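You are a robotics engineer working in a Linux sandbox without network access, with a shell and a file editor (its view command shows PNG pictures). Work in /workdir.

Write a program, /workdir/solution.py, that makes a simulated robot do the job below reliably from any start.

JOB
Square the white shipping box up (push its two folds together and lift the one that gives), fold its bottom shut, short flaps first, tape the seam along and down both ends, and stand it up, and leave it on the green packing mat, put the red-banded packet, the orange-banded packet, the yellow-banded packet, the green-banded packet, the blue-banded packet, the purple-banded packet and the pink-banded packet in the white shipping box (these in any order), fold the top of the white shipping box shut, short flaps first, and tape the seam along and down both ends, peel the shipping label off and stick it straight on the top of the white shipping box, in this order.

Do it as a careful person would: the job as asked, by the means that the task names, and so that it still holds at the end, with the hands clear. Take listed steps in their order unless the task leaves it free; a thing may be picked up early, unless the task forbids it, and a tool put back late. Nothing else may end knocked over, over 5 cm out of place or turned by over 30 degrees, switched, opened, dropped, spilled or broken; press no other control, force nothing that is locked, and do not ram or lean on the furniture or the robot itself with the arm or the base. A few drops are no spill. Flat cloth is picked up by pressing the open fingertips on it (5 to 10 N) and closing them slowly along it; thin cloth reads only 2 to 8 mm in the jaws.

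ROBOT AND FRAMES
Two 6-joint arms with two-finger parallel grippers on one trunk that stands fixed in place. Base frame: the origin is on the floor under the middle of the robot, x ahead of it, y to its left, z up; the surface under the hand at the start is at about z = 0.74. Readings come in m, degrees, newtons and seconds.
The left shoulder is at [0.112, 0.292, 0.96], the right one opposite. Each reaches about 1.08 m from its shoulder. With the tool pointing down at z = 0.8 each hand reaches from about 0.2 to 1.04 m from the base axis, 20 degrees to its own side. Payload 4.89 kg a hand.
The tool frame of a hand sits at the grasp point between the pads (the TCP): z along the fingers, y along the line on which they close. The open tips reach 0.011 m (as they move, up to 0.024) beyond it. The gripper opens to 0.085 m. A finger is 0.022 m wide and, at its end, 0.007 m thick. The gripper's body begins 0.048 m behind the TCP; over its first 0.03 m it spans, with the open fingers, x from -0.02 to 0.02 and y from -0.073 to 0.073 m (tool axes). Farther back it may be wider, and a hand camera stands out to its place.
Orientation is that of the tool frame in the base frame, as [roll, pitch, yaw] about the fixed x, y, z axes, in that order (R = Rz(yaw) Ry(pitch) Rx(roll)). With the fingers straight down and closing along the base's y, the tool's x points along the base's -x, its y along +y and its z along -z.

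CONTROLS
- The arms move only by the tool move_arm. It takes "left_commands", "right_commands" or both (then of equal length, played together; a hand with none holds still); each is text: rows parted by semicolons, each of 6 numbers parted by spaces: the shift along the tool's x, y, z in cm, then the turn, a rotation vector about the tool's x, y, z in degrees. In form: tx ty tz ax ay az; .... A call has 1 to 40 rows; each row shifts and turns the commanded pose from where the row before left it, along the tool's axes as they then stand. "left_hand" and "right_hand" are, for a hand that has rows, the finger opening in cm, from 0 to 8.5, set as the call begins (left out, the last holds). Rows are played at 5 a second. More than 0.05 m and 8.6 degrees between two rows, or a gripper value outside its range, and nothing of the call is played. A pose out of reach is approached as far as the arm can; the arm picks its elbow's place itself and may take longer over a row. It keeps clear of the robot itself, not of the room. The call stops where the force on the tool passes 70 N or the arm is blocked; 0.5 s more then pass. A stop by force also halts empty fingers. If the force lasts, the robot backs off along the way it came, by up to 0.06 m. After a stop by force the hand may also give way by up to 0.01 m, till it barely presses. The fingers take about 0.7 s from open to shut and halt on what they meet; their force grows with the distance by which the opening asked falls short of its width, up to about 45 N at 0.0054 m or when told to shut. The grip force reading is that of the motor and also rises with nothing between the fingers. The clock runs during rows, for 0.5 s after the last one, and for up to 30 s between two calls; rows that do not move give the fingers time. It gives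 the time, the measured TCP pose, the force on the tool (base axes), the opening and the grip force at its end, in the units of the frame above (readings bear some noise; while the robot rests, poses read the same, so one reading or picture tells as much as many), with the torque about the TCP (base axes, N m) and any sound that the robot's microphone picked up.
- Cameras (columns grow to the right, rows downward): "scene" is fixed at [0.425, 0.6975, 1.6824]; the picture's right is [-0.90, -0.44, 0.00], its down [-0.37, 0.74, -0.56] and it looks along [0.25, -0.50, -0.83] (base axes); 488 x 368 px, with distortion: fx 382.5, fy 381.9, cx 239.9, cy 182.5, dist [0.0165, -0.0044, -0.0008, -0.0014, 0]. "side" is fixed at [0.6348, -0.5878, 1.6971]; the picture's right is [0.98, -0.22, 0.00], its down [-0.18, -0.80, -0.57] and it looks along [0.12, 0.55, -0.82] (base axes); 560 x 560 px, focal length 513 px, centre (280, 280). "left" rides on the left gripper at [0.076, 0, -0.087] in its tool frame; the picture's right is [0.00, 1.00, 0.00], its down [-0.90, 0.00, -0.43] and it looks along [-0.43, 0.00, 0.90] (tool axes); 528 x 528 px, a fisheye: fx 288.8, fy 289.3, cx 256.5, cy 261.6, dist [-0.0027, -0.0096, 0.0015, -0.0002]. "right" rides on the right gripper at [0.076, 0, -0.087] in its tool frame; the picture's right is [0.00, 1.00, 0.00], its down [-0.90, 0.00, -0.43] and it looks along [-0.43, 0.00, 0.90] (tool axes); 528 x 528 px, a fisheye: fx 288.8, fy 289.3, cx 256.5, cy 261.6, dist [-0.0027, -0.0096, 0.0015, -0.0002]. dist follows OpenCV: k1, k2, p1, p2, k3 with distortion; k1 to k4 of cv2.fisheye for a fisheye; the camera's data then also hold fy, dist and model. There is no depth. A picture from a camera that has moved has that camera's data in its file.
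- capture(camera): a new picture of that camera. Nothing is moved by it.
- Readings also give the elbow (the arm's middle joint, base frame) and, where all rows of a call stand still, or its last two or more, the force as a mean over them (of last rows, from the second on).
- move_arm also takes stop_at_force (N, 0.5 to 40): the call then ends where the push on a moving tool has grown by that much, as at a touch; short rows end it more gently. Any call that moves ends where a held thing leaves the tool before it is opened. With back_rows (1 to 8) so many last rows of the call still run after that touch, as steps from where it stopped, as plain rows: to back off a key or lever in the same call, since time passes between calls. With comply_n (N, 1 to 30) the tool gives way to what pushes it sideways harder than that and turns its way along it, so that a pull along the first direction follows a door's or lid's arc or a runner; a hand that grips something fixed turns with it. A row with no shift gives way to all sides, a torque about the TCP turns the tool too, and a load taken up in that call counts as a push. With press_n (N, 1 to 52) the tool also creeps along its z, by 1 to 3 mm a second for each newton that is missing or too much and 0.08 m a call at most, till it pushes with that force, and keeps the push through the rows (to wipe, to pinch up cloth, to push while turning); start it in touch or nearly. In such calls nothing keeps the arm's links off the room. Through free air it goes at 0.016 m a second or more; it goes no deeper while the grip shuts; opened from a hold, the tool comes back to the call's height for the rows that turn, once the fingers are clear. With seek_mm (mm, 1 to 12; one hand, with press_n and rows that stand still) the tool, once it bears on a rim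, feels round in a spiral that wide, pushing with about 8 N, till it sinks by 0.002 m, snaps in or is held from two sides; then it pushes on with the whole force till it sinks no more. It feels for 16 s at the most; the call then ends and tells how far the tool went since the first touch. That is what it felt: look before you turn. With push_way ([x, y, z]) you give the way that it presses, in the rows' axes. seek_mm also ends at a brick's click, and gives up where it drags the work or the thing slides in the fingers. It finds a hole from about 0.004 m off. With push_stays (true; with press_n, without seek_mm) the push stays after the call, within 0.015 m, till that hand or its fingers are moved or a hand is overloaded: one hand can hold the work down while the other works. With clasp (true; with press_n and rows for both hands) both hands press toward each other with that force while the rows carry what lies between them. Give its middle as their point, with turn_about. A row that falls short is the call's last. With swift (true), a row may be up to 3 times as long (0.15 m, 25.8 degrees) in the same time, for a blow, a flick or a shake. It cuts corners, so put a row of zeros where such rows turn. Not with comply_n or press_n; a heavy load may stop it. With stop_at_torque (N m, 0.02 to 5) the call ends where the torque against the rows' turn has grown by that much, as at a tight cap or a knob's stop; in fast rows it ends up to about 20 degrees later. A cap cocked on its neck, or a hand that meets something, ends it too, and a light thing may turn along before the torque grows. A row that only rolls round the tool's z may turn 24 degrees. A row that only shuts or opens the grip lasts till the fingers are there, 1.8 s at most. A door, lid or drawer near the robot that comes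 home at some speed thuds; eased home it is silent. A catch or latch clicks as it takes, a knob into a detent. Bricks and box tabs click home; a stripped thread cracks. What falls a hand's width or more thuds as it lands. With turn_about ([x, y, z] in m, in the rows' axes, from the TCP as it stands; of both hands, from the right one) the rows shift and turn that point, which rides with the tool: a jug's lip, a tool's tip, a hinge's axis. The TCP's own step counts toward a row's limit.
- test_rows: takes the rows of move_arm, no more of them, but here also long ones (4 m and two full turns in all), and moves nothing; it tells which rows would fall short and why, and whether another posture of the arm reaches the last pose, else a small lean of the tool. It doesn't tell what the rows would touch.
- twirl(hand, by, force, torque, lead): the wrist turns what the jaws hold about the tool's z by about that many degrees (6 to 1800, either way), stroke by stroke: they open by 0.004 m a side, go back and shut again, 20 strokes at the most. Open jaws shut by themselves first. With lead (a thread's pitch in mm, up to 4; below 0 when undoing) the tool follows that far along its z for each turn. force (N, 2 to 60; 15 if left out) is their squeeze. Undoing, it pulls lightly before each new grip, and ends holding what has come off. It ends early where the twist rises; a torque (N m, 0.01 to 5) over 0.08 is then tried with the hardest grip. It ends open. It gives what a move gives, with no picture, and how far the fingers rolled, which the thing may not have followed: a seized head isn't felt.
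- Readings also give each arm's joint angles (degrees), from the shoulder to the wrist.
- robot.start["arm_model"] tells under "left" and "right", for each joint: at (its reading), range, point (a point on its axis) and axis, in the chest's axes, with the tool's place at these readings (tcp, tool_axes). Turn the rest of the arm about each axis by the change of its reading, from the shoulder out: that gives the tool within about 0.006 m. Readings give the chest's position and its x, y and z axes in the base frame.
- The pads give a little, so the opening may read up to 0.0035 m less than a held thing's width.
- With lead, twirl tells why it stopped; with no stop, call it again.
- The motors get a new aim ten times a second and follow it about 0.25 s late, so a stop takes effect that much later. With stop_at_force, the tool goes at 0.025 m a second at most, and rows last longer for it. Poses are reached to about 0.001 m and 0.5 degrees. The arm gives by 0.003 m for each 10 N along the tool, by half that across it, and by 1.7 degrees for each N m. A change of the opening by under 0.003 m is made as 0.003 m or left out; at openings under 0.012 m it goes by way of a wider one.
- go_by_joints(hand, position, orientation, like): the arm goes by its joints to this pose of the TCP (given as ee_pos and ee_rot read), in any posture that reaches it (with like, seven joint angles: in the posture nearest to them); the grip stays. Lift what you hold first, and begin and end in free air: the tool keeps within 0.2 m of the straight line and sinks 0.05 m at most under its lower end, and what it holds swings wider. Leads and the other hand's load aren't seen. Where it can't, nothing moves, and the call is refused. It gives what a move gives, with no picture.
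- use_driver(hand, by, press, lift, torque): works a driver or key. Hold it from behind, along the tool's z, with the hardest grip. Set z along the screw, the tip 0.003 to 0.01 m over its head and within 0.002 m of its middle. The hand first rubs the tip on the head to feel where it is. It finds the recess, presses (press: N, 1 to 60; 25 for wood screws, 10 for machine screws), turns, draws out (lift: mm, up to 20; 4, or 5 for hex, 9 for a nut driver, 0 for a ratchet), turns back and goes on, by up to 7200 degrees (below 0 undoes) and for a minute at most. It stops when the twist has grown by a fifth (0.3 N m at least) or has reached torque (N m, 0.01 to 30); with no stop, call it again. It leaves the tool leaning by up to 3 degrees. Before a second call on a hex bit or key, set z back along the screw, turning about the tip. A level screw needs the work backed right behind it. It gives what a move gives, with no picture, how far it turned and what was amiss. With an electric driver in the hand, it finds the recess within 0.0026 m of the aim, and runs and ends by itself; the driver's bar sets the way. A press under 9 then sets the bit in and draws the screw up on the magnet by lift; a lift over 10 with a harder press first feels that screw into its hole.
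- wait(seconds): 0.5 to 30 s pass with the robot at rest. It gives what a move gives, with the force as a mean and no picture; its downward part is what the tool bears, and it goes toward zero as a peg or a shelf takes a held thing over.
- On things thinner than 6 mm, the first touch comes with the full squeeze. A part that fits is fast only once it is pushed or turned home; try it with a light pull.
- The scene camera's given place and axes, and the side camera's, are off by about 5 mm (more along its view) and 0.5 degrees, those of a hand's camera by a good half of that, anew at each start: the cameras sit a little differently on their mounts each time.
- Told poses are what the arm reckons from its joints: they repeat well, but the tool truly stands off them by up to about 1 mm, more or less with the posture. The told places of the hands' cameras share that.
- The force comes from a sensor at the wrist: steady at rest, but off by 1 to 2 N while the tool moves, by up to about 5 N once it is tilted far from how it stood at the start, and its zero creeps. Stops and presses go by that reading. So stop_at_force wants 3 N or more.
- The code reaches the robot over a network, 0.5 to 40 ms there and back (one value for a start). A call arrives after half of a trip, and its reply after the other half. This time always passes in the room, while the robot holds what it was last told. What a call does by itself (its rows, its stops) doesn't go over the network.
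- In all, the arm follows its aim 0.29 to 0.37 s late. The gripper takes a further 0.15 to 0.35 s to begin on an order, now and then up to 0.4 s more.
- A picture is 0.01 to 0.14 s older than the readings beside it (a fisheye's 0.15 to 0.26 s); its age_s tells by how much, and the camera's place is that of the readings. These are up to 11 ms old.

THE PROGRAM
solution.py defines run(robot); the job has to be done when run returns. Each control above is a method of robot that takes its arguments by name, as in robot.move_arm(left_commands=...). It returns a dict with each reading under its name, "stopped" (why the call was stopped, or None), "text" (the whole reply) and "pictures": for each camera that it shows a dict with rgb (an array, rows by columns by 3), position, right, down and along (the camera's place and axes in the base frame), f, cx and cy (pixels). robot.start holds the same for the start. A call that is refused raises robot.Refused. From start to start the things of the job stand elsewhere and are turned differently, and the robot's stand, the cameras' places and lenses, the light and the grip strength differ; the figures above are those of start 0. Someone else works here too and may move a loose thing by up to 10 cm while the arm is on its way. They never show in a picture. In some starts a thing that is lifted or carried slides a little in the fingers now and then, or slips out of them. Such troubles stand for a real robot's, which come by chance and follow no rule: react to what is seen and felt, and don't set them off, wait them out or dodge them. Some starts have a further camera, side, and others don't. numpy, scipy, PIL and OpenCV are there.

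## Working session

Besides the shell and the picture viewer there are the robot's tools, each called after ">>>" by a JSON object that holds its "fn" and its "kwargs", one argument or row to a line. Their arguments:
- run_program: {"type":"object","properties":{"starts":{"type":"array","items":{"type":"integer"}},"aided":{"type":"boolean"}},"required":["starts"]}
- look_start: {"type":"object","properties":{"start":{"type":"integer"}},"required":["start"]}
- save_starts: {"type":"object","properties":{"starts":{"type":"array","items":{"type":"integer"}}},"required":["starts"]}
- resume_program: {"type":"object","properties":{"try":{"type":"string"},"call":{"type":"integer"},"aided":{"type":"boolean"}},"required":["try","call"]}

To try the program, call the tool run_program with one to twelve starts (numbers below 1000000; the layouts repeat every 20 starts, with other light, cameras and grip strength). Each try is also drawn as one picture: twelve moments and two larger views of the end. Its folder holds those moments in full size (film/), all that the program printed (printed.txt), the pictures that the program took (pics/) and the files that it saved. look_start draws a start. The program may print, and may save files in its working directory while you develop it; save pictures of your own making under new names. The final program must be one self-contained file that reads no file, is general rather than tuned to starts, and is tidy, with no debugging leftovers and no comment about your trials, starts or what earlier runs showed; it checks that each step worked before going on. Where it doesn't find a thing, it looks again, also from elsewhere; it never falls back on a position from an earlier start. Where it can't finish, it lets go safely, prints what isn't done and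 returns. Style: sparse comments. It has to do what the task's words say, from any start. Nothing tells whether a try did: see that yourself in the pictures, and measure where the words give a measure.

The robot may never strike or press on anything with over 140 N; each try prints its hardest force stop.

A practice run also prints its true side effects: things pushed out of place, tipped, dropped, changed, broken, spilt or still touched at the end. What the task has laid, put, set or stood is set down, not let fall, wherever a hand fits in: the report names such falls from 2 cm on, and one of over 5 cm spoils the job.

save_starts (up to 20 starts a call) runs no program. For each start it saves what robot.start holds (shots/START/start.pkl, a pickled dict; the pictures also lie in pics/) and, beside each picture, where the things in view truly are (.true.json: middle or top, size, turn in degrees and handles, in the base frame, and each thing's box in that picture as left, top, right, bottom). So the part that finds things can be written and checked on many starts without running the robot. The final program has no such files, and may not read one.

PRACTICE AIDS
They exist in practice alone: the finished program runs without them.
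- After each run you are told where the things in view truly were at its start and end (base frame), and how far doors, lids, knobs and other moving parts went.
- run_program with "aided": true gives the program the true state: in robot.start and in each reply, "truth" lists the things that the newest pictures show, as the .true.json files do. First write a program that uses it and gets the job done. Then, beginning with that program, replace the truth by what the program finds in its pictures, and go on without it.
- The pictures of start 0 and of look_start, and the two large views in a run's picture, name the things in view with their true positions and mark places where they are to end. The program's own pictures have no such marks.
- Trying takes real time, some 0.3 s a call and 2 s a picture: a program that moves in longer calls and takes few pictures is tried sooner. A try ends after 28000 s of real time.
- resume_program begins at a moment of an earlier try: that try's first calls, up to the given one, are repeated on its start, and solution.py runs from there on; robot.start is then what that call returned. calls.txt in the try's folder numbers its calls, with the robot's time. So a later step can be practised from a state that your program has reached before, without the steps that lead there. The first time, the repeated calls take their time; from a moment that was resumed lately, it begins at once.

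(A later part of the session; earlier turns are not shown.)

>>> {"fn": "run_program", "kwargs": {
  "starts": [111,112,113,114,115,116,117,118,119],
  "aided": true
}}

```text
start 111: the program ran to its end; ended at 1155 s after 483 calls; force stops 0; side effects: none; picture: runs/056_start111/film.png
truly, at the start (base frame, m): white shipping box middle [0.691, 0.095, 0.742], turned -87.0 degrees; green packing mat top [0.748, 0.0, 0.74], turned 90.0 degrees; red-banded packet middle [0.609, 0.362, 0.75], turned 85.0 degrees; white shipping box inside top [0.646, 0.093, 0.828], turned -87.0 degrees; orange-banded packet middle [0.701, 0.297, 0.75], turned -75.0 degrees; yellow-banded packet middle [0.803, 0.314, 0.75], turned -69.0 degrees; green-banded packet middle [0.934, 0.348, 0.75], turned -158.0 degrees; blue-banded packet middle [0.677, 0.419, 0.75], turned -93.0 degrees; purple-banded packet middle [0.764, 0.494, 0.75], turned 114.0 degrees; pink-banded packet middle [0.883, 0.503, 0.75], turned -137.0 degrees; shipping label middle [0.83, -0.463, 0.815], turned -119.0 degrees; white shipping box back bottom flap middle [0.605, -0.079, 0.752], turned to 0.0 degrees (shut 90.0, open 0.0); white shipping box right bottom flap middle [0.61, -0.123, 0.745], turned to -0.0 degrees (shut 90.0, open 0.0); white shipping box front bottom flap middle [0.597, 0.091, 0.742], turned to 0.0 degrees (shut 90.0, open 0.0); white shipping box back wall middle [0.698, -0.074, 0.752], turned to 178.0 degrees (shut 90.0, open 0.0); white shipping box left bottom flap middle [0.599, 0.136, 0.749], turned to 0.0 degrees (shut 90.0, open 0.0)
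truly, at the end (base frame, m): white shipping box middle [0.792, 0.0, 0.792], turned -90.0 degrees; green packing mat top [0.748, 0.0, 0.74], turned 90.0 degrees; red-banded packet middle [0.761, 0.047, 0.757], turned 92.0 degrees; white shipping box inside top [0.705, 0.0, 0.748], turned -90.0 degrees; orange-banded packet middle [0.647, 0.04, 0.757], turned 90.0 degrees; yellow-banded packet middle [0.699, 0.043, 0.757], turned 90.0 degrees; green-banded packet middle [0.72, -0.006, 0.77], turned -89.0 degrees; blue-banded packet middle [0.762, -0.056, 0.757], turned 87.0 degrees; pink-banded packet middle [0.702, -0.058, 0.757], turned 91.0 degrees; shipping label middle [0.746, -0.006, 0.845], turned -1.0 degrees
truly, parts that move: white shipping box back bottom flap turns from 90 (shut) to 0 (open) degrees: 0 at the start, 0 to 90.3 on the way, 90.1 at the end; white shipping box right bottom flap turns from 90 (shut) to 0 (open) degrees: -0 at the start, -0 to 148.2 on the way, 89.7 at the end; white shipping box front bottom flap turns from 90 (shut) to 0 (open) degrees: 0 at the start, 0 to 90.3 on the way, 90 at the end; white shipping box back wall turns from 90 (shut) to 0 (open) degrees: 178 at the start, 45 to 178 on the way, 91.7 at the end; white shipping box left bottom flap turns from 90 (shut) to 0 (open) degrees: 0 at the start, 0 to 144.7 on the way, 89.7 at the end; white shipping box left wall turns from 90 (shut) to 0 (open) degrees: 2 at the start, 2 to 124.7 on the way, 88.3 at the end; white shipping box right wall turns from 90 (shut) to 0 (open) degrees: 2 at the start, 2 to 135 on the way, 88.3 at the end; white shipping box left top flap turns from 90 (shut) to 0 (open) degrees: 0 at the start, 0 to 142.8 on the way, 89.9 at the end
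1036 OFF label [ 5.1 -0.7  0. ] pic [99]
1044 label share 0.9576
1148 label on True (array([41., -6., 52.]), np.float64(-1.0), 0, [0.845, 0.845])
square@0[bw=178; bw=87 lw=93 rw=93] fold@46[lbf=88; bbf=50 fbf=51 lw=88] tape@81[sag-0; sag19; lw=88; rw=88] stand@171[lw=88 rw=88; rw=88] put@195[] fold@293[ltf=87 rtf=88 rw=88; bw=92 ltf=87 rtf=87; btf=51 bw=92 ftf=50] tape@328[sag-0; bw=92; rw=88] stick@426[lw=88 rw=88]
grip 43 t 1155 calls 483 box[5 5 1] gun[5 5 1] hold[2 1 2] packet[1 4 4] label[5 1 0]

start 112: the program ran to its end; ended at 1216 s after 496 calls; force stops 0; side effects: none; picture: runs/056_start112/film.png
truly, at the start (base frame, m): white shipping box middle [0.74, 0.135, 0.742], turned -90.0 degrees; green packing mat top [0.748, 0.05, 0.74], turned 90.0 degrees; red-banded packet middle [0.713, 0.349, 0.75], turned -7.0 degrees; white shipping box inside top [0.695, 0.135, 0.828], turned -90.0 degrees; orange-banded packet middle [0.948, 0.453, 0.75], turned -86.0 degrees; yellow-banded packet middle [0.875, 0.562, 0.75], turned -141.0 degrees; green-banded packet middle [0.606, 0.357, 0.75], turned 110.0 degrees; blue-banded packet middle [0.847, 0.443, 0.75], turned 93.0 degrees; purple-banded packet middle [0.759, 0.473, 0.75], turned -91.0 degrees; pink-banded packet middle [0.741, 0.57, 0.75], turned 167.0 degrees; shipping label middle [0.798, -0.415, 0.815], turned -90.0 degrees; white shipping box back bottom flap middle [0.646, -0.035, 0.752], turned to 0.0 degrees (shut 90.0, open 0.0); white shipping box right bottom flap middle [0.65, -0.08, 0.745], turned to -0.0 degrees (shut 90.0, open 0.0); white shipping box back wall middle [0.74, -0.035, 0.752], turned to 178.0 degrees (shut 90.0, open 0.0); white shipping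 box right wall middle [0.74, -0.08, 0.745], turned to 2.0 degrees (shut 90.0, open 0.0); white shipping box left bottom flap middle [0.65, 0.18, 0.749], turned to 0.0 degrees (shut 90.0, open 0.0)
truly, at the end (base frame, m): white shipping box middle [0.793, 0.053, 0.792], turned -90.0 degrees; green packing mat top [0.748, 0.05, 0.74], turned 90.0 degrees; red-banded packet middle [0.761, -0.001, 0.757], turned -91.0 degrees; white shipping box inside top [0.707, 0.053, 0.748], turned -90.0 degrees; orange-banded packet middle [0.72, 0.053, 0.771], turned -86.0 degrees; yellow-banded packet middle [0.706, -0.001, 0.757], turned 90.0 degrees; green-banded packet middle [0.754, 0.108, 0.757], turned -86.0 degrees; blue-banded packet middle [0.7, 0.107, 0.757], turned 89.0 degrees; purple-banded packet middle [0.653, -0.002, 0.757], turned 89.0 degrees; pink-banded packet middle [0.643, 0.108, 0.757], turned -90.0 degrees; shipping label middle [0.746, 0.052, 0.845], turned 0.0 degrees; white shipping box left top flap middle [0.708, 0.141, 0.839], turned to 89.9 degrees (shut 90.0, open 0.0); white shipping box left wall middle [0.707, 0.184, 0.792], turned to 89.1 degrees (shut 90.0, open 0.0)
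truly, parts that move: white shipping box back bottom flap turns from 90 (shut) to 0 (open) degrees: 0 at the start, 0 to 90.3 on the way, 90.1 at the end; white shipping box right bottom flap turns from 90 (shut) to 0 (open) degrees: -0 at the start, -0 to 147.1 on the way, 89.7 at the end; white shipping box back wall turns from 90 (shut) to 0 (open) degrees: 178 at the start, 55.1 to 178 on the way, 90.9 at the end; white shipping box right wall turns from 90 (shut) to 0 (open) degrees: 2 at the start, 2 to 135 on the way, 89.1 at the end; white shipping box left bottom flap turns from 90 (shut) to 0 (open) degrees: 0 at the start, 0 to 146.9 on the way, 89.7 at the end; white shipping box left wall turns from 90 (shut) to 0 (open) degrees: 2 at the start, 2 to 92.9 on the way, 89.1 at the end; white shipping box front bottom flap turns from 90 (shut) to 0 (open) degrees: 0 at the start, 0 to 90.3 on the way, 90 at the end; white shipping box right top flap turns from 90 (shut) to 0 (open) degrees: -0 at the start, -0 to 139.8 on the way, 89.9 at the end
275 OFF hold [ 5.3  0.1 -0. ] pic [37]
308 OFF hold [ 5.4  0.1 -0.1] pic [38]
1105 label share 0.9188
1208 label on True (array([39., -1., 52.]), np.float64(0.0), 0, [0.845, 0.846])
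square@0[bw=178; bw=87 lw=93 rw=93] fold@59[bbf=50 fbf=50 lw=88] tape@94[sag-0; sag12; lw=88] stand@193[lw=88 rw=88; rw=88] put@217[] fold@316[ltf=88 lw=88 rtf=85; bw=92 ltf=88 rtf=85; btf=49 ftf=50 ltf=88 rtf=88] tape@351[sag-0; sag11] stick@441[]
grip 30 t 1216 calls 496 box[4 6 2] gun[4 4 1] hold[5 1 2] packet[4 3 4] label[1 3 0]

start 113: the program ran to its end; ended at 1134 s after 469 calls; force stops 0; side effects: none; picture: runs/056_start113/film.png
truly, at the start (base frame, m): white shipping box middle [0.74, 0.035, 0.742], turned -90.0 degrees; green packing mat top [0.748, -0.05, 0.74], turned 90.0 degrees; red-banded packet middle [0.608, 0.237, 0.75], turned 21.0 degrees; white shipping box inside top [0.695, 0.035, 0.828], turned -90.0 degrees; orange-banded packet middle [0.733, 0.272, 0.75], turned 20.0 degrees; yellow-banded packet middle [0.94, 0.33, 0.75], turned 99.0 degrees; green-banded packet middle [0.93, 0.225, 0.75], turned 9.0 degrees; blue-banded packet middle [0.733, 0.388, 0.75], turned 126.0 degrees; purple-banded packet middle [0.587, 0.386, 0.75], turned 101.0 degrees; pink-banded packet middle [0.865, 0.381, 0.75], turned -75.0 degrees; shipping label middle [0.798, -0.515, 0.815], turned -90.0 degrees; white shipping box back bottom flap middle [0.646, -0.135, 0.752], turned to 0.0 degrees (shut 90.0, open 0.0); white shipping box back wall middle [0.74, -0.135, 0.752], turned to 178.0 degrees (shut 90.0, open 0.0); white shipping box front bottom flap middle [0.646, 0.035, 0.742], turned to 0.0 degrees (shut 90.0, open 0.0); white shipping box left bottom flap middle [0.65, 0.08, 0.749], turned to 0.0 degrees (shut 90.0, open 0.0); white shipping box back top flap middle [0.834, -0.135, 0.752], turned to 0.0 degrees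 (shut 90.0, open 0.0)
truly, at the end (base frame, m): white shipping box middle [0.794, -0.048, 0.792], turned -90.0 degrees; green packing mat top [0.748, -0.05, 0.74], turned 90.0 degrees; red-banded packet middle [0.758, -0.099, 0.757], turned -88.0 degrees; white shipping box inside top [0.708, -0.048, 0.748], turned -90.0 degrees; orange-banded packet middle [0.646, -0.099, 0.757], turned -90.0 degrees; yellow-banded packet middle [0.706, -0.047, 0.778], turned -88.0 degrees; green-banded packet middle [0.705, -0.096, 0.757], turned -89.0 degrees; blue-banded packet middle [0.644, 0.002, 0.757], turned -90.0 degrees; purple-banded packet middle [0.761, 0.005, 0.757], turned 90.0 degrees; pink-banded packet middle [0.703, 0.004, 0.757], turned 90.0 degrees; shipping label middle [0.749, -0.049, 0.845], turned 0.0 degrees; white shipping box right top flap middle [0.707, -0.137, 0.839], turned to 89.9 degrees (shut 90.0, open 0.0)
truly, parts that move: white shipping box back bottom flap turns from 90 (shut) to 0 (open) degrees: 0 at the start, 0 to 90.3 on the way, 90.1 at the end; white shipping box back wall turns from 90 (shut) to 0 (open) degrees: 178 at the start, 45.1 to 178 on the way, 90.4 at the end; white shipping box front bottom flap turns from 90 (shut) to 0 (open) degrees: 0 at the start, 0 to 90.3 on the way, 90 at the end; white shipping box left bottom flap turns from 90 (shut) to 0 (open) degrees: 0 at the start, 0 to 148.7 on the way, 89.7 at the end; white shipping box back top flap turns from 90 (shut) to 0 (open) degrees: 0 at the start, 0 to 90.3 on the way, 90.1 at the end; white shipping box left wall turns from 90 (shut) to 0 (open) degrees: 2 at the start, 2 to 93 on the way, 89.6 at the end; white shipping box left top flap turns from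 90 (shut) to 0 (open) degrees: 0 at the start, 0 to 144.7 on the way, 89.9 at the end; white shipping box right wall turns from 90 (shut) to 0 (open) degrees: 2 at the start, 2 to 134.9 on the way, 89.6 at the end
868 OFF hold [ 5.5 -0.1  0.4] pic [89]
923 OFF hold [5.  0.  0.7] pic [91]
1025 label share 0.8836
1127 label on True (array([41., -1., 52.]), np.float64(0.0), 0, [0.845, 0.845])
square@0[bw=178; bw=87 lw=93 rw=93] fold@47[rbf=87; rbf=86; bbf=49 fbf=50 rbf=88] tape@82[sag-0; sag11] stand@170[] put@194[] fold@294[ltf=88 rtf=84; btf=49 ftf=50 ltf=88 rtf=88] tape@329[sag0; sag11] stick@411[]
grip 32 t 1134 calls 469 box[3 7 1] gun[4 5 1] hold[5 2 3] packet[1 3 4] label[4 3 0]

start 114: the program ran to its end; ended at 562 s after 233 calls; force stops 0; side effects: none; picture: runs/056_start114/film.png
truly, at the start (base frame, m): white shipping box middle [0.723, 0.077, 0.742], turned -78.0 degrees; green packing mat top [0.798, 0.0, 0.74], turned 90.0 degrees; red-banded packet middle [0.678, 0.309, 0.75], turned -45.0 degrees; white shipping box inside top [0.679, 0.068, 0.828], turned -78.0 degrees; orange-banded packet middle [0.773, 0.311, 0.75], turned -96.0 degrees; yellow-banded packet middle [0.839, 0.3, 0.75], turned -89.0 degrees; green-banded packet middle [0.973, 0.303, 0.75], turned -106.0 degrees; blue-banded packet middle [0.669, 0.434, 0.75], turned 144.0 degrees; purple-banded packet middle [0.78, 0.428, 0.75], turned -102.0 degrees; pink-banded packet middle [1.01, 0.414, 0.75], turned 16.0 degrees; shipping label middle [0.97, -0.459, 0.815], turned -97.0 degrees; white shipping box back bottom flap middle [0.665, -0.108, 0.752], turned to 0.0 degrees (shut 90.0, open 0.0); white shipping box right bottom flap middle [0.677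, -0.152, 0.745], turned to -0.0 degrees (shut 90.0, open 0.0); white shipping box back wall middle [0.757, -0.09, 0.752], turned to 178.0 degrees (shut 90.0, open 0.0); white shipping box front bottom flap middle [0.631, 0.058, 0.742], turned to 0.0 degrees (shut 90.0, open 0.0); white shipping box right wall middle [0.766, -0.134, 0.745], turned to 2.0 degrees (shut 90.0, open 0.0)
truly, at the end (base frame, m): white shipping box middle [0.716, -0.061, 0.876], turned -28.0 degrees; green packing mat top [0.798, 0.0, 0.74], turned 90.0 degrees; red-banded packet middle [0.678, 0.309, 0.75], turned -45.0 degrees; white shipping box inside top [0.757, 0.015, 0.921], turned -28.0 degrees; orange-banded packet middle [0.773, 0.311, 0.75], turned -96.0 degrees; yellow-banded packet middle [0.839, 0.3, 0.75], turned -89.0 degrees; green-banded packet middle [0.973, 0.303, 0.75], turned -106.0 degrees; blue-banded packet middle [0.669, 0.434, 0.75], turned 144.0 degrees; purple-banded packet middle [0.78, 0.428, 0.75], turned -102.0 degrees; pink-banded packet middle [1.01, 0.414, 0.75], turned 16.0 degrees; shipping label middle [0.97, -0.459, 0.815], turned -97.0 degrees; white shipping box left wall middle [0.642, 0.078, 0.876], turned to 89.0 degrees (shut 90.0, open 0.0)
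truly, parts that move: white shipping box back bottom flap turns from 90 (shut) to 0 (open) degrees: 0 at the start, 0 to 90.3 on the way, 90.3 at the end; white shipping box right bottom flap turns from 90 (shut) to 0 (open) degrees: -0 at the start, -0 to 149.7 on the way, 90.7 at the end; white shipping box back wall turns from 90 (shut) to 0 (open) degrees: 178 at the start, 54.8 to 178 on the way, 91 at the end; white shipping box front bottom flap turns from 90 (shut) to 0 (open) degrees: 0 at the start, 0 to 90.3 on the way, 90.3 at the end; white shipping box right wall turns from 90 (shut) to 0 (open) degrees: 2 at the start, 2 to 135 on the way, 89 at the end; white shipping box left wall turns from 90 (shut) to 0 (open) degrees: 2 at the start, 2 to 92.9 on the way, 89 at the end; white shipping box left bottom flap turns from 90 (shut) to 0 (open) degrees: 0 at the start, 0 to 143.3 on the way, 90.2 at the end; white shipping box left top flap turns from 90 (shut) to 0 (open) degrees: 0 at the start, 0 to 0 on the way, 0 at the end
235 OFF hold [ 1.5  0.6 -6.5] pic [32]
374 no hold [38]
Setback: the tape gun does not sit in the hand as it should
376   (call 172)
428 ['right_joint angles: [-1.3, 65.7, 0.0, 19.7, 58.4, 38.9, 175.2]', 'right hand out of reach, approached as far as the arm can: row 12 (row 12: joint 6 at its end (1 is at the shoulder); short by 0.006 m and 2.0 degrees)']
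Setback: a pose is out of reach
431   (call 188)
457 ['right_joint angles: [-1.1, 66.4, 0.0, 18.9, 58.6, 38.9, 175.7]', 'right hand out of reach, approached as far as the arm can: row 13 (row 13: joint 6 at its end (1 is at the shoulder); short by 0.006 m and 2.0 degrees)']
Setback: a pose is out of reach
460   (call 198)
486 ['right_joint angles: [-1.2, 66.4, 0.0, 18.9, 58.4, 39.0, 175.6]', 'right hand out of reach, approached as far as the arm can: row 13 (row 13: joint 6 at its end (1 is at the shoulder); short by 0.006 m and 2.0 degrees)']
Setback: a pose is out of reach
488   (call 208)
514 ['right_joint angles: [-1.2, 66.5, 0.0, 18.9, 58.5, 39.0, 175.7]', 'right hand out of reach, approached as far as the arm can: row 13 (row 13: joint 6 at its end (1 is at the shoulder); short by 0.006 m and 2.0 degrees)']
Setback: a pose is out of reach
517   (call 218)
543 ['right_joint angles: [-1.2, 65.9, 0.0, 19.4, 58.2, 38.9, 175.1]', 'right hand out of reach, approached as far as the arm can: row 12 (row 12: joint 6 at its end (1 is at the shoulder); short by 0.006 m and 2.0 degrees)']
Setback: a pose is out of reach
546   (call 228)
Given up: the box could not be brought into place. Not done: tape its bottom, stand it up, put the packets in, fold its top shut, tape its top, stick the label on.
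square@0[bw=178; bw=87 lw=93 rw=93] fold@53[lbf=87; bbf=51 fbf=51 lbf=88] tape@88[sag0; sag11]
grip 22 t 562 calls 233 box[4 5 1] gun[3 3 1] hold[2 1 6]

start 115: the program ran to its end; ended at 1174 s after 485 calls; force stops 0; side effects: none; picture: runs/056_start115/film.png
truly, at the start (base frame, m): white shipping box middle [0.681, 0.081, 0.742], turned -92.0 degrees; green packing mat top [0.748, 0.0, 0.74], turned 90.0 degrees; red-banded packet middle [0.621, 0.285, 0.75], turned 26.0 degrees; white shipping box inside top [0.636, 0.083, 0.828], turned -92.0 degrees; orange-banded packet middle [0.989, 0.447, 0.75], turned -18.0 degrees; yellow-banded packet middle [0.739, 0.281, 0.75], turned -35.0 degrees; green-banded packet middle [0.87, 0.275, 0.75], turned -90.0 degrees; blue-banded packet middle [0.778, 0.395, 0.75], turned -109.0 degrees; purple-banded packet middle [0.671, 0.422, 0.75], turned 37.0 degrees; pink-banded packet middle [0.974, 0.333, 0.75], turned -131.0 degrees; shipping label middle [0.78, -0.482, 0.815], turned -69.0 degrees; white shipping box back bottom flap middle [0.581, -0.086, 0.752], turned to 0.0 degrees (shut 90.0, open 0.0); white shipping box right bottom flap middle [0.583, -0.131, 0.745], turned to -0.0 degrees (shut 90.0, open 0.0); white shipping box back wall middle [0.675, -0.089, 0.752], turned to 178.0 degrees (shut 90.0, open 0.0); white shipping box right wall middle [0.673, -0.134, 0.745], turned to 2.0 degrees (shut 90.0, open 0.0); white shipping box front bottom flap middle [0.587, 0.084, 0.742], turned to 0.0 degrees (shut 90.0, open 0.0)
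truly, at the end (base frame, m): white shipping box middle [0.789, -0.002, 0.792], turned -92.0 degrees; green packing mat top [0.748, 0.0, 0.74], turned 90.0 degrees; red-banded packet middle [0.757, 0.055, 0.757], turned 88.0 degrees; orange-banded packet middle [0.7, 0.006, 0.778], turned 90.0 degrees; yellow-banded packet middle [0.645, 0.058, 0.757], turned 88.0 degrees; green-banded packet middle [0.696, 0.053, 0.757], turned -92.0 degrees; blue-banded packet middle [0.643, -0.046, 0.757], turned 88.0 degrees; purple-banded packet middle [0.75, -0.05, 0.757], turned -92.0 degrees; pink-banded packet middle [0.697, -0.049, 0.757], turned 88.0 degrees; shipping label middle [0.739, 0.003, 0.845], turned -2.0 degrees; blue tape gun middle [0.728, -0.297, 0.769], turned 4.0 degrees
truly, parts that move: white shipping box back bottom flap turns from 90 (shut) to 0 (open) degrees: 0 at the start, -1.5 to 90.3 on the way, 90.1 at the end; white shipping box right bottom flap turns from 90 (shut) to 0 (open) degrees: -0 at the start, -0 to 143.4 on the way, 89.7 at the end; white shipping box back wall turns from 90 (shut) to 0 (open) degrees: 178 at the start, 45.1 to 178 on the way, 90.4 at the end; white shipping box right wall turns from 90 (shut) to 0 (open) degrees: 2 at the start, 2 to 134.9 on the way, 89.6 at the end; white shipping box front bottom flap turns from 90 (shut) to 0 (open) degrees: 0 at the start, -1.5 to 90.3 on the way, 90 at the end; white shipping box left wall turns from 90 (shut) to 0 (open) degrees: 2 at the start, 2 to 93 on the way, 89.6 at the end; white shipping box back top flap turns from 90 (shut) to 0 (open) degrees: 0 at the start, -0.7 to 90.3 on the way, 90.1 at the end; white shipping box left top flap turns from 90 (shut) to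 0 (open) degrees: 0 at the start, 0 to 145.2 on the way, 89.9 at the end
1064 label share 0.9322
1167 label on True (array([37.,  3., 52.]), np.float64(0.0), 0, [0.845, 0.845])
square@0[bw=178; bw=87 lw=93 rw=93] fold@37[lw=88 rbf=87; rbf=87; bbf=49 fbf=51 rbf=88] tape@72[sag-0; sag12] stand@159[] put@183[] fold@298[ltf=88 rtf=85; btf=50 ftf=50 ltf=88 rtf=88] tape@333[sag0; sag11] stick@426[]
grip 25 t 1174 calls 485 box[2 5 1] gun[3 2 1] hold[3 2 2] packet[3 4 5] label[2 1 0]

start 116: the program ran to its end; ended at 1476 s after 599 calls; force stops 0; side effects: none; picture: runs/056_start116/film.png
truly, at the start (base frame, m): white shipping box middle [0.79, 0.135, 0.742], turned -90.0 degrees; green packing mat top [0.798, 0.05, 0.74], turned 90.0 degrees; red-banded packet middle [0.649, 0.334, 0.75], turned -131.0 degrees; white shipping box inside top [0.745, 0.135, 0.828], turned -90.0 degrees; orange-banded packet middle [0.789, 0.329, 0.75], turned -171.0 degrees; yellow-banded packet middle [0.901, 0.332, 0.75], turned -65.0 degrees; green-banded packet middle [0.967, 0.507, 0.75], turned 87.0 degrees; blue-banded packet middle [0.651, 0.503, 0.75], turned 112.0 degrees; purple-banded packet middle [0.775, 0.499, 0.75], turned -73.0 degrees; pink-banded packet middle [0.997, 0.382, 0.75], turned 112.0 degrees; shipping label middle [0.848, -0.415, 0.815], turned -90.0 degrees; white shipping box back bottom flap middle [0.696, -0.035, 0.752], turned to 0.0 degrees (shut 90.0, open 0.0); white shipping box back wall middle [0.79, -0.035, 0.752], turned to 178.0 degrees (shut 90.0, open 0.0); blue tape gun middle [0.814, -0.26, 0.769], turned 0.0 degrees; white shipping box back top flap middle [0.884, -0.035, 0.752], turned to 0.0 degrees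 (shut 90.0, open 0.0); white shipping box front bottom flap middle [0.696, 0.135, 0.742], turned to 0.0 degrees (shut 90.0, open 0.0)
truly, at the end (base frame, m): white shipping box middle [0.841, 0.046, 0.792], turned -91.0 degrees; green packing mat top [0.798, 0.05, 0.74], turned 90.0 degrees; red-banded packet middle [0.805, 0.102, 0.757], turned -88.0 degrees; white shipping box inside top [0.754, 0.047, 0.748], turned -91.0 degrees; orange-banded packet middle [0.696, -0.003, 0.757], turned 89.0 degrees; yellow-banded packet middle [0.751, 0.098, 0.757], turned 89.0 degrees; green-banded packet middle [0.749, -0.002, 0.757], turned 89.0 degrees; blue-banded packet middle [0.807, -0.002, 0.757], turned -91.0 degrees; purple-banded packet middle [0.692, 0.099, 0.757], turned -90.0 degrees; pink-banded packet middle [0.769, 0.044, 0.771], turned 91.0 degrees; shipping label middle [0.79, 0.047, 0.845], turned 1.0 degrees
truly, parts that move: white shipping box back bottom flap turns from 90 (shut) to 0 (open) degrees: 0 at the start, 0 to 90.3 on the way, 90.1 at the end; white shipping box back wall turns from 90 (shut) to 0 (open) degrees: 178 at the start, 45 to 178 on the way, 90.1 at the end; white shipping box back top flap turns from 90 (shut) to 0 (open) degrees: 0 at the start, -0.7 to 90.3 on the way, 90.1 at the end; white shipping box front bottom flap turns from 90 (shut) to 0 (open) degrees: 0 at the start, 0 to 90.3 on the way, 90 at the end; white shipping box left bottom flap turns from 90 (shut) to 0 (open) degrees: 0 at the start, 0 to 143.3 on the way, 89.7 at the end; white shipping box left wall turns from 90 (shut) to 0 (open) degrees: 2 at the start, 2 to 93.1 on the way, 89.9 at the end; white shipping box left top flap turns from 90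 (shut) to 0 (open) degrees: 0 at the start, 0 to 142.5 on the way, 89.9 at the end; white shipping box right wall turns from 90 (shut) to 0 (open) degrees: 2 at the start, 2 to 135 on the way, 89.9 at the end
92 OFF box [ 2.7 16.9  2.8] pic [20, 21]
92 OTHER SHAPE bw=162 lw=18 pic [20, 21]
99 box_is_at False true off [ -3. -17.  -3.] pic [22, 23]
Setback: the box has moved
102   (call 53)
113 OFF box [ 2.2 16.8  2.8] pic [28, 29]
Setback: the load slipped out of the fingers
389   (call 176)
447 OTHER SHAPE bbf=50 fbf=50 lbf=87 pic [68, 69]
752 short by 0.004
1272 OFF hold [ 1.3 -5.1 -0. ] pic [133]
1361 label share 0.9638
1468 label on True (array([36.,  1., 52.]), np.float64(2.0), 0, [0.845, 0.845])
square@0[bw=178; bw=178; bw=87 lw=93 rw=93] fold@129[lbf=87; bbf=50 fbf=50 lbf=87] tape@164[sag0; sag12] stand@283[] put@307[] fold@421[ltf=87 rtf=86; ltf=86 rtf=86; btf=51 ftf=50 ltf=87 rtf=87] tape@456[sag-0; sag9; sag6] stick@541[]
grip 27 t 1476 calls 599 box[ 4 17  3] gun[4 3 1] hold[3 5 3] packet[2 6 5] label[3 1 0]

start 117: the program ran to its end; ended at 1402 s after 578 calls; force stops 0; side effects: none; picture: runs/056_start117/film.png
truly, at the start (base frame, m): white shipping box middle [0.674, -0.003, 0.742], turned -86.0 degrees; green packing mat top [0.748, -0.1, 0.74], turned 90.0 degrees; red-banded packet middle [0.92, 0.196, 0.75], turned 160.0 degrees; white shipping box inside top [0.63, -0.007, 0.828], turned -86.0 degrees; orange-banded packet middle [0.705, 0.194, 0.75], turned 140.0 degrees; yellow-banded packet middle [0.805, 0.199, 0.75], turned -92.0 degrees; green-banded packet middle [0.938, 0.305, 0.75], turned -147.0 degrees; blue-banded packet middle [0.656, 0.305, 0.75], turned 94.0 degrees; purple-banded packet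 middle [0.743, 0.35, 0.75], turned 95.0 degrees; pink-banded packet middle [0.834, 0.357, 0.75], turned -95.0 degrees; shipping label middle [0.821, -0.577, 0.815], turned -126.0 degrees; white shipping box back bottom flap middle [0.593, -0.18, 0.752], turned to 0.0 degrees (shut 90.0, open 0.0); white shipping box right bottom flap middle [0.601, -0.225, 0.745], turned to -0.0 degrees (shut 90.0, open 0.0); white shipping box back wall middle [0.687, -0.173, 0.752], turned to 178.0 degrees (shut 90.0, open 0.0); white shipping box front bottom flap middle [0.58, -0.011, 0.742], turned to 0.0 degrees (shut 90.0, open 0.0); white shipping box right wall middle [0.69, -0.218, 0.745], turned to 2.0 degrees (shut 90.0, open 0.0)
truly, at the end (base frame, m): white shipping box middle [0.794, -0.102, 0.792], turned -91.0 degrees; green packing mat top [0.748, -0.1, 0.74], turned 90.0 degrees; red-banded packet middle [0.701, -0.158, 0.757], turned 89.0 degrees; white shipping box inside top [0.707, -0.101, 0.748], turned -91.0 degrees; orange-banded packet middle [0.758, -0.16, 0.757], turned 88.0 degrees; yellow-banded packet middle [0.644, -0.155, 0.757], turned -92.0 degrees; green-banded packet middle [0.704, -0.105, 0.778], turned -90.0 degrees; blue-banded packet middle [0.756, -0.058, 0.757], turned -91.0 degrees; purple-banded packet middle [0.65, -0.05, 0.757], turned 89.0 degrees; pink-banded packet middle [0.701, -0.052, 0.757], turned -92.0 degrees; shipping label middle [0.749, -0.103, 0.845], turned -1.0 degrees; white shipping box right top flap middle [0.705, -0.191, 0.839], turned to 89.9 degrees (shut 90.0, open 0.0); white shipping box right wall middle [0.705, -0.234, 0.792], turned to 89.0 degrees (shut 90.0, open 0.0); blue tape gun middle [0.726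, -0.405, 0.769], turned -5.0 degrees; white shipping box back top flap middle [0.663, -0.103, 0.843], turned to 90.1 degrees (shut 90.0, open 0.0)
truly, parts that move: white shipping box back bottom flap turns from 90 (shut) to 0 (open) degrees: 0 at the start, 0 to 90.3 on the way, 90.1 at the end; white shipping box right bottom flap turns from 90 (shut) to 0 (open) degrees: -0 at the start, -0 to 143.8 on the way, 89.7 at the end; white shipping box back wall turns from 90 (shut) to 0 (open) degrees: 178 at the start, 45.1 to 178 on the way, 91 at the end; white shipping box front bottom flap turns from 90 (shut) to 0 (open) degrees: 0 at the start, 0 to 90.3 on the way, 90 at the end; white shipping box right wall turns from 90 (shut) to 0 (open) degrees: 2 at the start, 2 to 134.9 on the way, 89 at the end; white shipping box back top flap turns from 90 (shut) to 0 (open) degrees: 0 at the start, 0 to 90.3 on the way, 90.1 at the end; white shipping box left wall turns from 90 (shut) to 0 (open) degrees: 2 at the start, 2 to 93 on the way, 89 at the end; white shipping box left top flap turns from 90 (shut) to 0 (open) degrees: 0 at the start, 0 to 141.2 on the way, 89.9 at the end
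224 OFF hold [ 3.8  0.4 -5.3] pic [32]
537 short by 0.0043
734 short by 0.0038
995 no hold [94]
Setback: the tape gun does not sit in the hand as it should
998   (call 407)
1063 tape 1 ######################......
1063 TAPE NOT WHOLE [101, 102]
1296 label share 0.985
1394 label on True (array([42., -1., 52.]), np.float64(0.0), 0, [0.845, 0.845])
square@0[bw=178; bw=87 lw=93 rw=93] fold@49[rbf=87; bbf=50 fbf=51 rbf=88] tape@84[sag-0; sag16; sag13] stand@186[] put@210[] fold@313[ltf=86 rtf=87; btf=52 ftf=51 ltf=88 rtf=88] tape@348[sag0; sag11; sag0; sag12] stick@524[]
grip 25 t 1402 calls 578 box[6 4 1] gun[1 3 1] hold[4 2 5] packet[3 6 3] label[0 1 2]

start 118: the program ran to its end; ended at 123 s after 70 calls; force stops 0; side effects: none; picture: runs/056_start118/film.png
truly, at the start (base frame, m): white shipping box middle [0.628, 0.161, 0.742], turned -77.0 degrees; green packing mat top [0.698, 0.1, 0.74], turned 90.0 degrees; red-banded packet middle [0.696, 0.409, 0.75], turned -76.0 degrees; white shipping box inside top [0.585, 0.151, 0.828], turned -77.0 degrees; orange-banded packet middle [0.592, 0.36, 0.75], turned 149.0 degrees; yellow-banded packet middle [0.811, 0.599, 0.75], turned -73.0 degrees; green-banded packet middle [0.877, 0.443, 0.75], turned 119.0 degrees; blue-banded packet middle [0.666, 0.627, 0.75], turned 9.0 degrees; purple-banded packet middle [0.594, 0.482, 0.75], turned 117.0 degrees; pink-banded packet middle [0.764, 0.506, 0.75], turned 4.0 degrees; shipping label middle [0.669, -0.412, 0.815], turned -119.0 degrees; white shipping box back bottom flap middle [0.576, -0.026, 0.752], turned to 0.0 degrees (shut 90.0, open 0.0); white shipping box back wall middle [0.668, -0.004, 0.752], turned to 178.0 degrees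 (shut 90.0, open 0.0); white shipping box front bottom flap middle [0.537, 0.139, 0.742], turned to 0.0 degrees (shut 90.0, open 0.0); white shipping box left bottom flap middle [0.531, 0.184, 0.749], turned to 0.0 degrees (shut 90.0, open 0.0); white shipping box back top flap middle [0.759, 0.017, 0.752], turned to 0.0 degrees (shut 90.0, open 0.0)
truly, at the end (base frame, m): white shipping box middle [0.639, 0.175, 0.742], turned -90.0 degrees; green packing mat top [0.698, 0.1, 0.74], turned 90.0 degrees; red-banded packet middle [0.696, 0.409, 0.75], turned -76.0 degrees; white shipping box inside top [0.595, 0.175, 0.828], turned -90.0 degrees; orange-banded packet middle [0.592, 0.365, 0.75], turned 150.0 degrees; yellow-banded packet middle [0.811, 0.599, 0.75], turned -73.0 degrees; green-banded packet middle [0.877, 0.443, 0.75], turned 119.0 degrees; blue-banded packet middle [0.666, 0.627, 0.75], turned 9.0 degrees; purple-banded packet middle [0.594, 0.482, 0.75], turned 117.0 degrees; pink-banded packet middle [0.764, 0.506, 0.75], turned 4.0 degrees; shipping label middle [0.669, -0.412, 0.815], turned -119.0 degrees; label feeder middle [0.689, -0.424, 0.777], turned -119.0 degrees; white shipping box left bottom flap middle [0.549, 0.22, 0.749], turned to 0.0 degrees (shut 90.0, open 0.0); white shipping box left wall middle [0.639, 0.22, 0.749], turned to 2.0 degrees (shut 90.0, open 0.0); white shipping box front bottom flap middle [0.545, 0.174, 0.742], turned to 0.0 degrees (shut 90.0, open 0.0); blue tape gun middle [0.683, -0.228, 0.769], turned 12.0 degrees
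truly, parts that move: white shipping box back bottom flap turns from 90 (shut) to 0 (open) degrees: 0 at the start, 0 to 0 on the way, 0 at the end; white shipping box back wall turns from 90 (shut) to 0 (open) degrees: 178 at the start, 178 to 178 on the way, 178 at the end; white shipping box front bottom flap turns from 90 (shut) to 0 (open) degrees: 0 at the start, 0 to 0 on the way, 0 at the end; white shipping box left bottom flap turns from 90 (shut) to 0 (open) degrees: 0 at the start, 0 to 0 on the way, 0 at the end; white shipping box back top flap turns from 90 (shut) to 0 (open) degrees: 0 at the start, 0 to 0 on the way, 0 at the end; white shipping box left top flap turns from 90 (shut) to 0 (open) degrees: 0 at the start, 0 to 0 on the way, 0 at the end; white shipping box front top flap turns from 90 (shut) to 0 (open) degrees: 0 at the start, 0 to 0 on the way, 0 at the end; white shipping box left wall turns from 90 (shut) to 0 (open) degrees: 2 at the start, 2 to 2 on the way, 2 at the end
Setback: a hand met something on its way down
45   (call 27)
52 OTHER SHAPE bw=178 pic [14, 15]
Setback: a hand met something on its way down
67   (call 39)
74 OTHER SHAPE bw=178 pic [20, 21]
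Setback: a hand met something on its way down
89   (call 51)
96 OTHER SHAPE bw=178 pic [26, 27]
Setback: a hand met something on its way down
111   (call 63)
118 OTHER SHAPE bw=178 pic [32, 33]
Given up: the box did not come into shape. Not done: square the box up, fold its bottom shut, tape its bottom, stand it up, put the packets in, fold its top shut, tape its top, stick the label on.
square@0[bw=178]
grip None t 123 calls 70 box[1 3 2]

start 119: the program ran to its end; ended at 388 s after 161 calls; force stops 0; side effects: none; picture: runs/056_start119/film.png
truly, at the start (base frame, m): white shipping box middle [0.735, 0.046, 0.742], turned -93.0 degrees; green packing mat top [0.798, -0.05, 0.74], turned 90.0 degrees; red-banded packet middle [0.688, 0.263, 0.75], turned 124.0 degrees; white shipping box inside top [0.69, 0.049, 0.828], turned -93.0 degrees; orange-banded packet middle [0.819, 0.235, 0.75], turned 8.0 degrees; yellow-banded packet middle [1.019, 0.257, 0.75], turned 19.0 degrees; green-banded packet middle [0.923, 0.215, 0.75], turned -82.0 degrees; blue-banded packet middle [0.696, 0.428, 0.75], turned -161.0 degrees; purple-banded packet middle [0.844, 0.363, 0.75], turned -127.0 degrees; pink-banded packet middle [1.005, 0.343, 0.75], turned -7.0 degrees; shipping label middle [0.838, -0.566, 0.815], turned -89.0 degrees; white shipping box back bottom flap middle [0.631, -0.118, 0.752], turned to 0.0 degrees (shut 90.0, open 0.0); white shipping box right bottom flap middle [0.632, -0.163, 0.745], turned to -0.0 degrees (shut 90.0, open 0.0); white shipping box back wall middle [0.724, -0.123, 0.752], turned to 178.0 degrees (shut 90.0, open 0.0); white shipping box right wall middle [0.722, -0.169, 0.745], turned to 2.0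 degrees (shut 90.0, open 0.0); white shipping box right top flap middle [0.811, -0.174, 0.745], turned to -0.0 degrees (shut 90.0, open 0.0)
truly, at the end (base frame, m): white shipping box middle [0.715, -0.063, 0.876], turned -29.0 degrees; green packing mat top [0.798, -0.05, 0.74], turned 90.0 degrees; red-banded packet middle [0.688, 0.263, 0.75], turned 124.0 degrees; white shipping box inside top [0.757, 0.013, 0.921], turned -29.0 degrees; orange-banded packet middle [0.819, 0.235, 0.75], turned 8.0 degrees; yellow-banded packet middle [1.019, 0.257, 0.75], turned 19.0 degrees; green-banded packet middle [0.923, 0.215, 0.75], turned -82.0 degrees; blue-banded packet middle [0.696, 0.428, 0.75], turned -161.0 degrees; purple-banded packet middle [0.844, 0.363, 0.75], turned -127.0 degrees; pink-banded packet middle [1.005, 0.343, 0.75], turned -7.0 degrees; shipping label middle [0.838, -0.566, 0.815], turned -89.0 degrees; white shipping box left wall middle [0.644, 0.075, 0.876], turned to 87.9 degrees (shut 90.0, open 0.0)
truly, parts that move: white shipping box back bottom flap turns from 90 (shut) to 0 (open) degrees: 0 at the start, -1.5 to 90.3 on the way, 90.2 at the end; white shipping box right bottom flap turns from 90 (shut) to 0 (open) degrees: -0 at the start, -0 to 144.6 on the way, 90 at the end; white shipping box back wall turns from 90 (shut) to 0 (open) degrees: 178 at the start, 54.2 to 178 on the way, 92.1 at the end; white shipping box right wall turns from 90 (shut) to 0 (open) degrees: 2 at the start, 2 to 134.9 on the way, 87.9 at the end; white shipping box right top flap turns from 90 (shut) to 0 (open) degrees: -0 at the start, -0 to -0 on the way, 0 at the end; white shipping box left wall turns from 90 (shut) to 0 (open) degrees: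 2 at the start, 2 to 92.9 on the way, 87.9 at the end; white shipping box left bottom flap turns from 90 (shut) to 0 (open) degrees: 0 at the start, 0 to 147.5 on the way, 90 at the end; white shipping box back top flap turns from 90 (shut) to 0 (open) degrees: 0 at the start, 0 to 0 on the way, 0 at the end
76 OFF box [ 3.   8.2 -0.5] pic [12, 13]
240 OFF hold [5.3 0.9 2.2] pic [34]
252 OFF hold [6.  0.6 1.5] pic [35]
318 OFF hold [6.7 1.  0.3] pic [37]
334 press 0.0112 3.8802 [-6.4  4.8  4.7] [-9.4  6.2 -2.8]
Setback: the right hand met nothing to press on
336   (call 149)
378 ['right_joint angles: [-1.6, 55.4, 0.0, 32.0, 65.7, 40.1, -175.4]', 'right hand out of reach, approached as far as the arm can: row 13 (row 13: joint 6 at its end (1 is at the shoulder); short by 0.007 m and 3.0 degrees)']
Setback: a pose is out of reach
380 ['right_joint angles: [-3.1, 49.2, 0.0, 31.4, 58.5, 40.6, -175.6]', 'right hand out of reach, approached as far as the arm can: row 7 (row 7: joint 6 at its end (1 is at the shoulder); short by 0.008 m and 1.0 degrees)']
Given up: a pose is out of reach. Not done: tape its bottom, stand it up, put the packets in, fold its top shut, tape its top, stick the label on.
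square@0[bw=178; bw=87 lw=93 rw=93] fold@50[lw=88 rbf=88; bbf=50 fbf=50 lw=88] tape@85[sag0; sag11; lw=88]
grip 29 t 388 calls 161 box[4 8 2] gun[4 6 0] hold[7 2 2]
```

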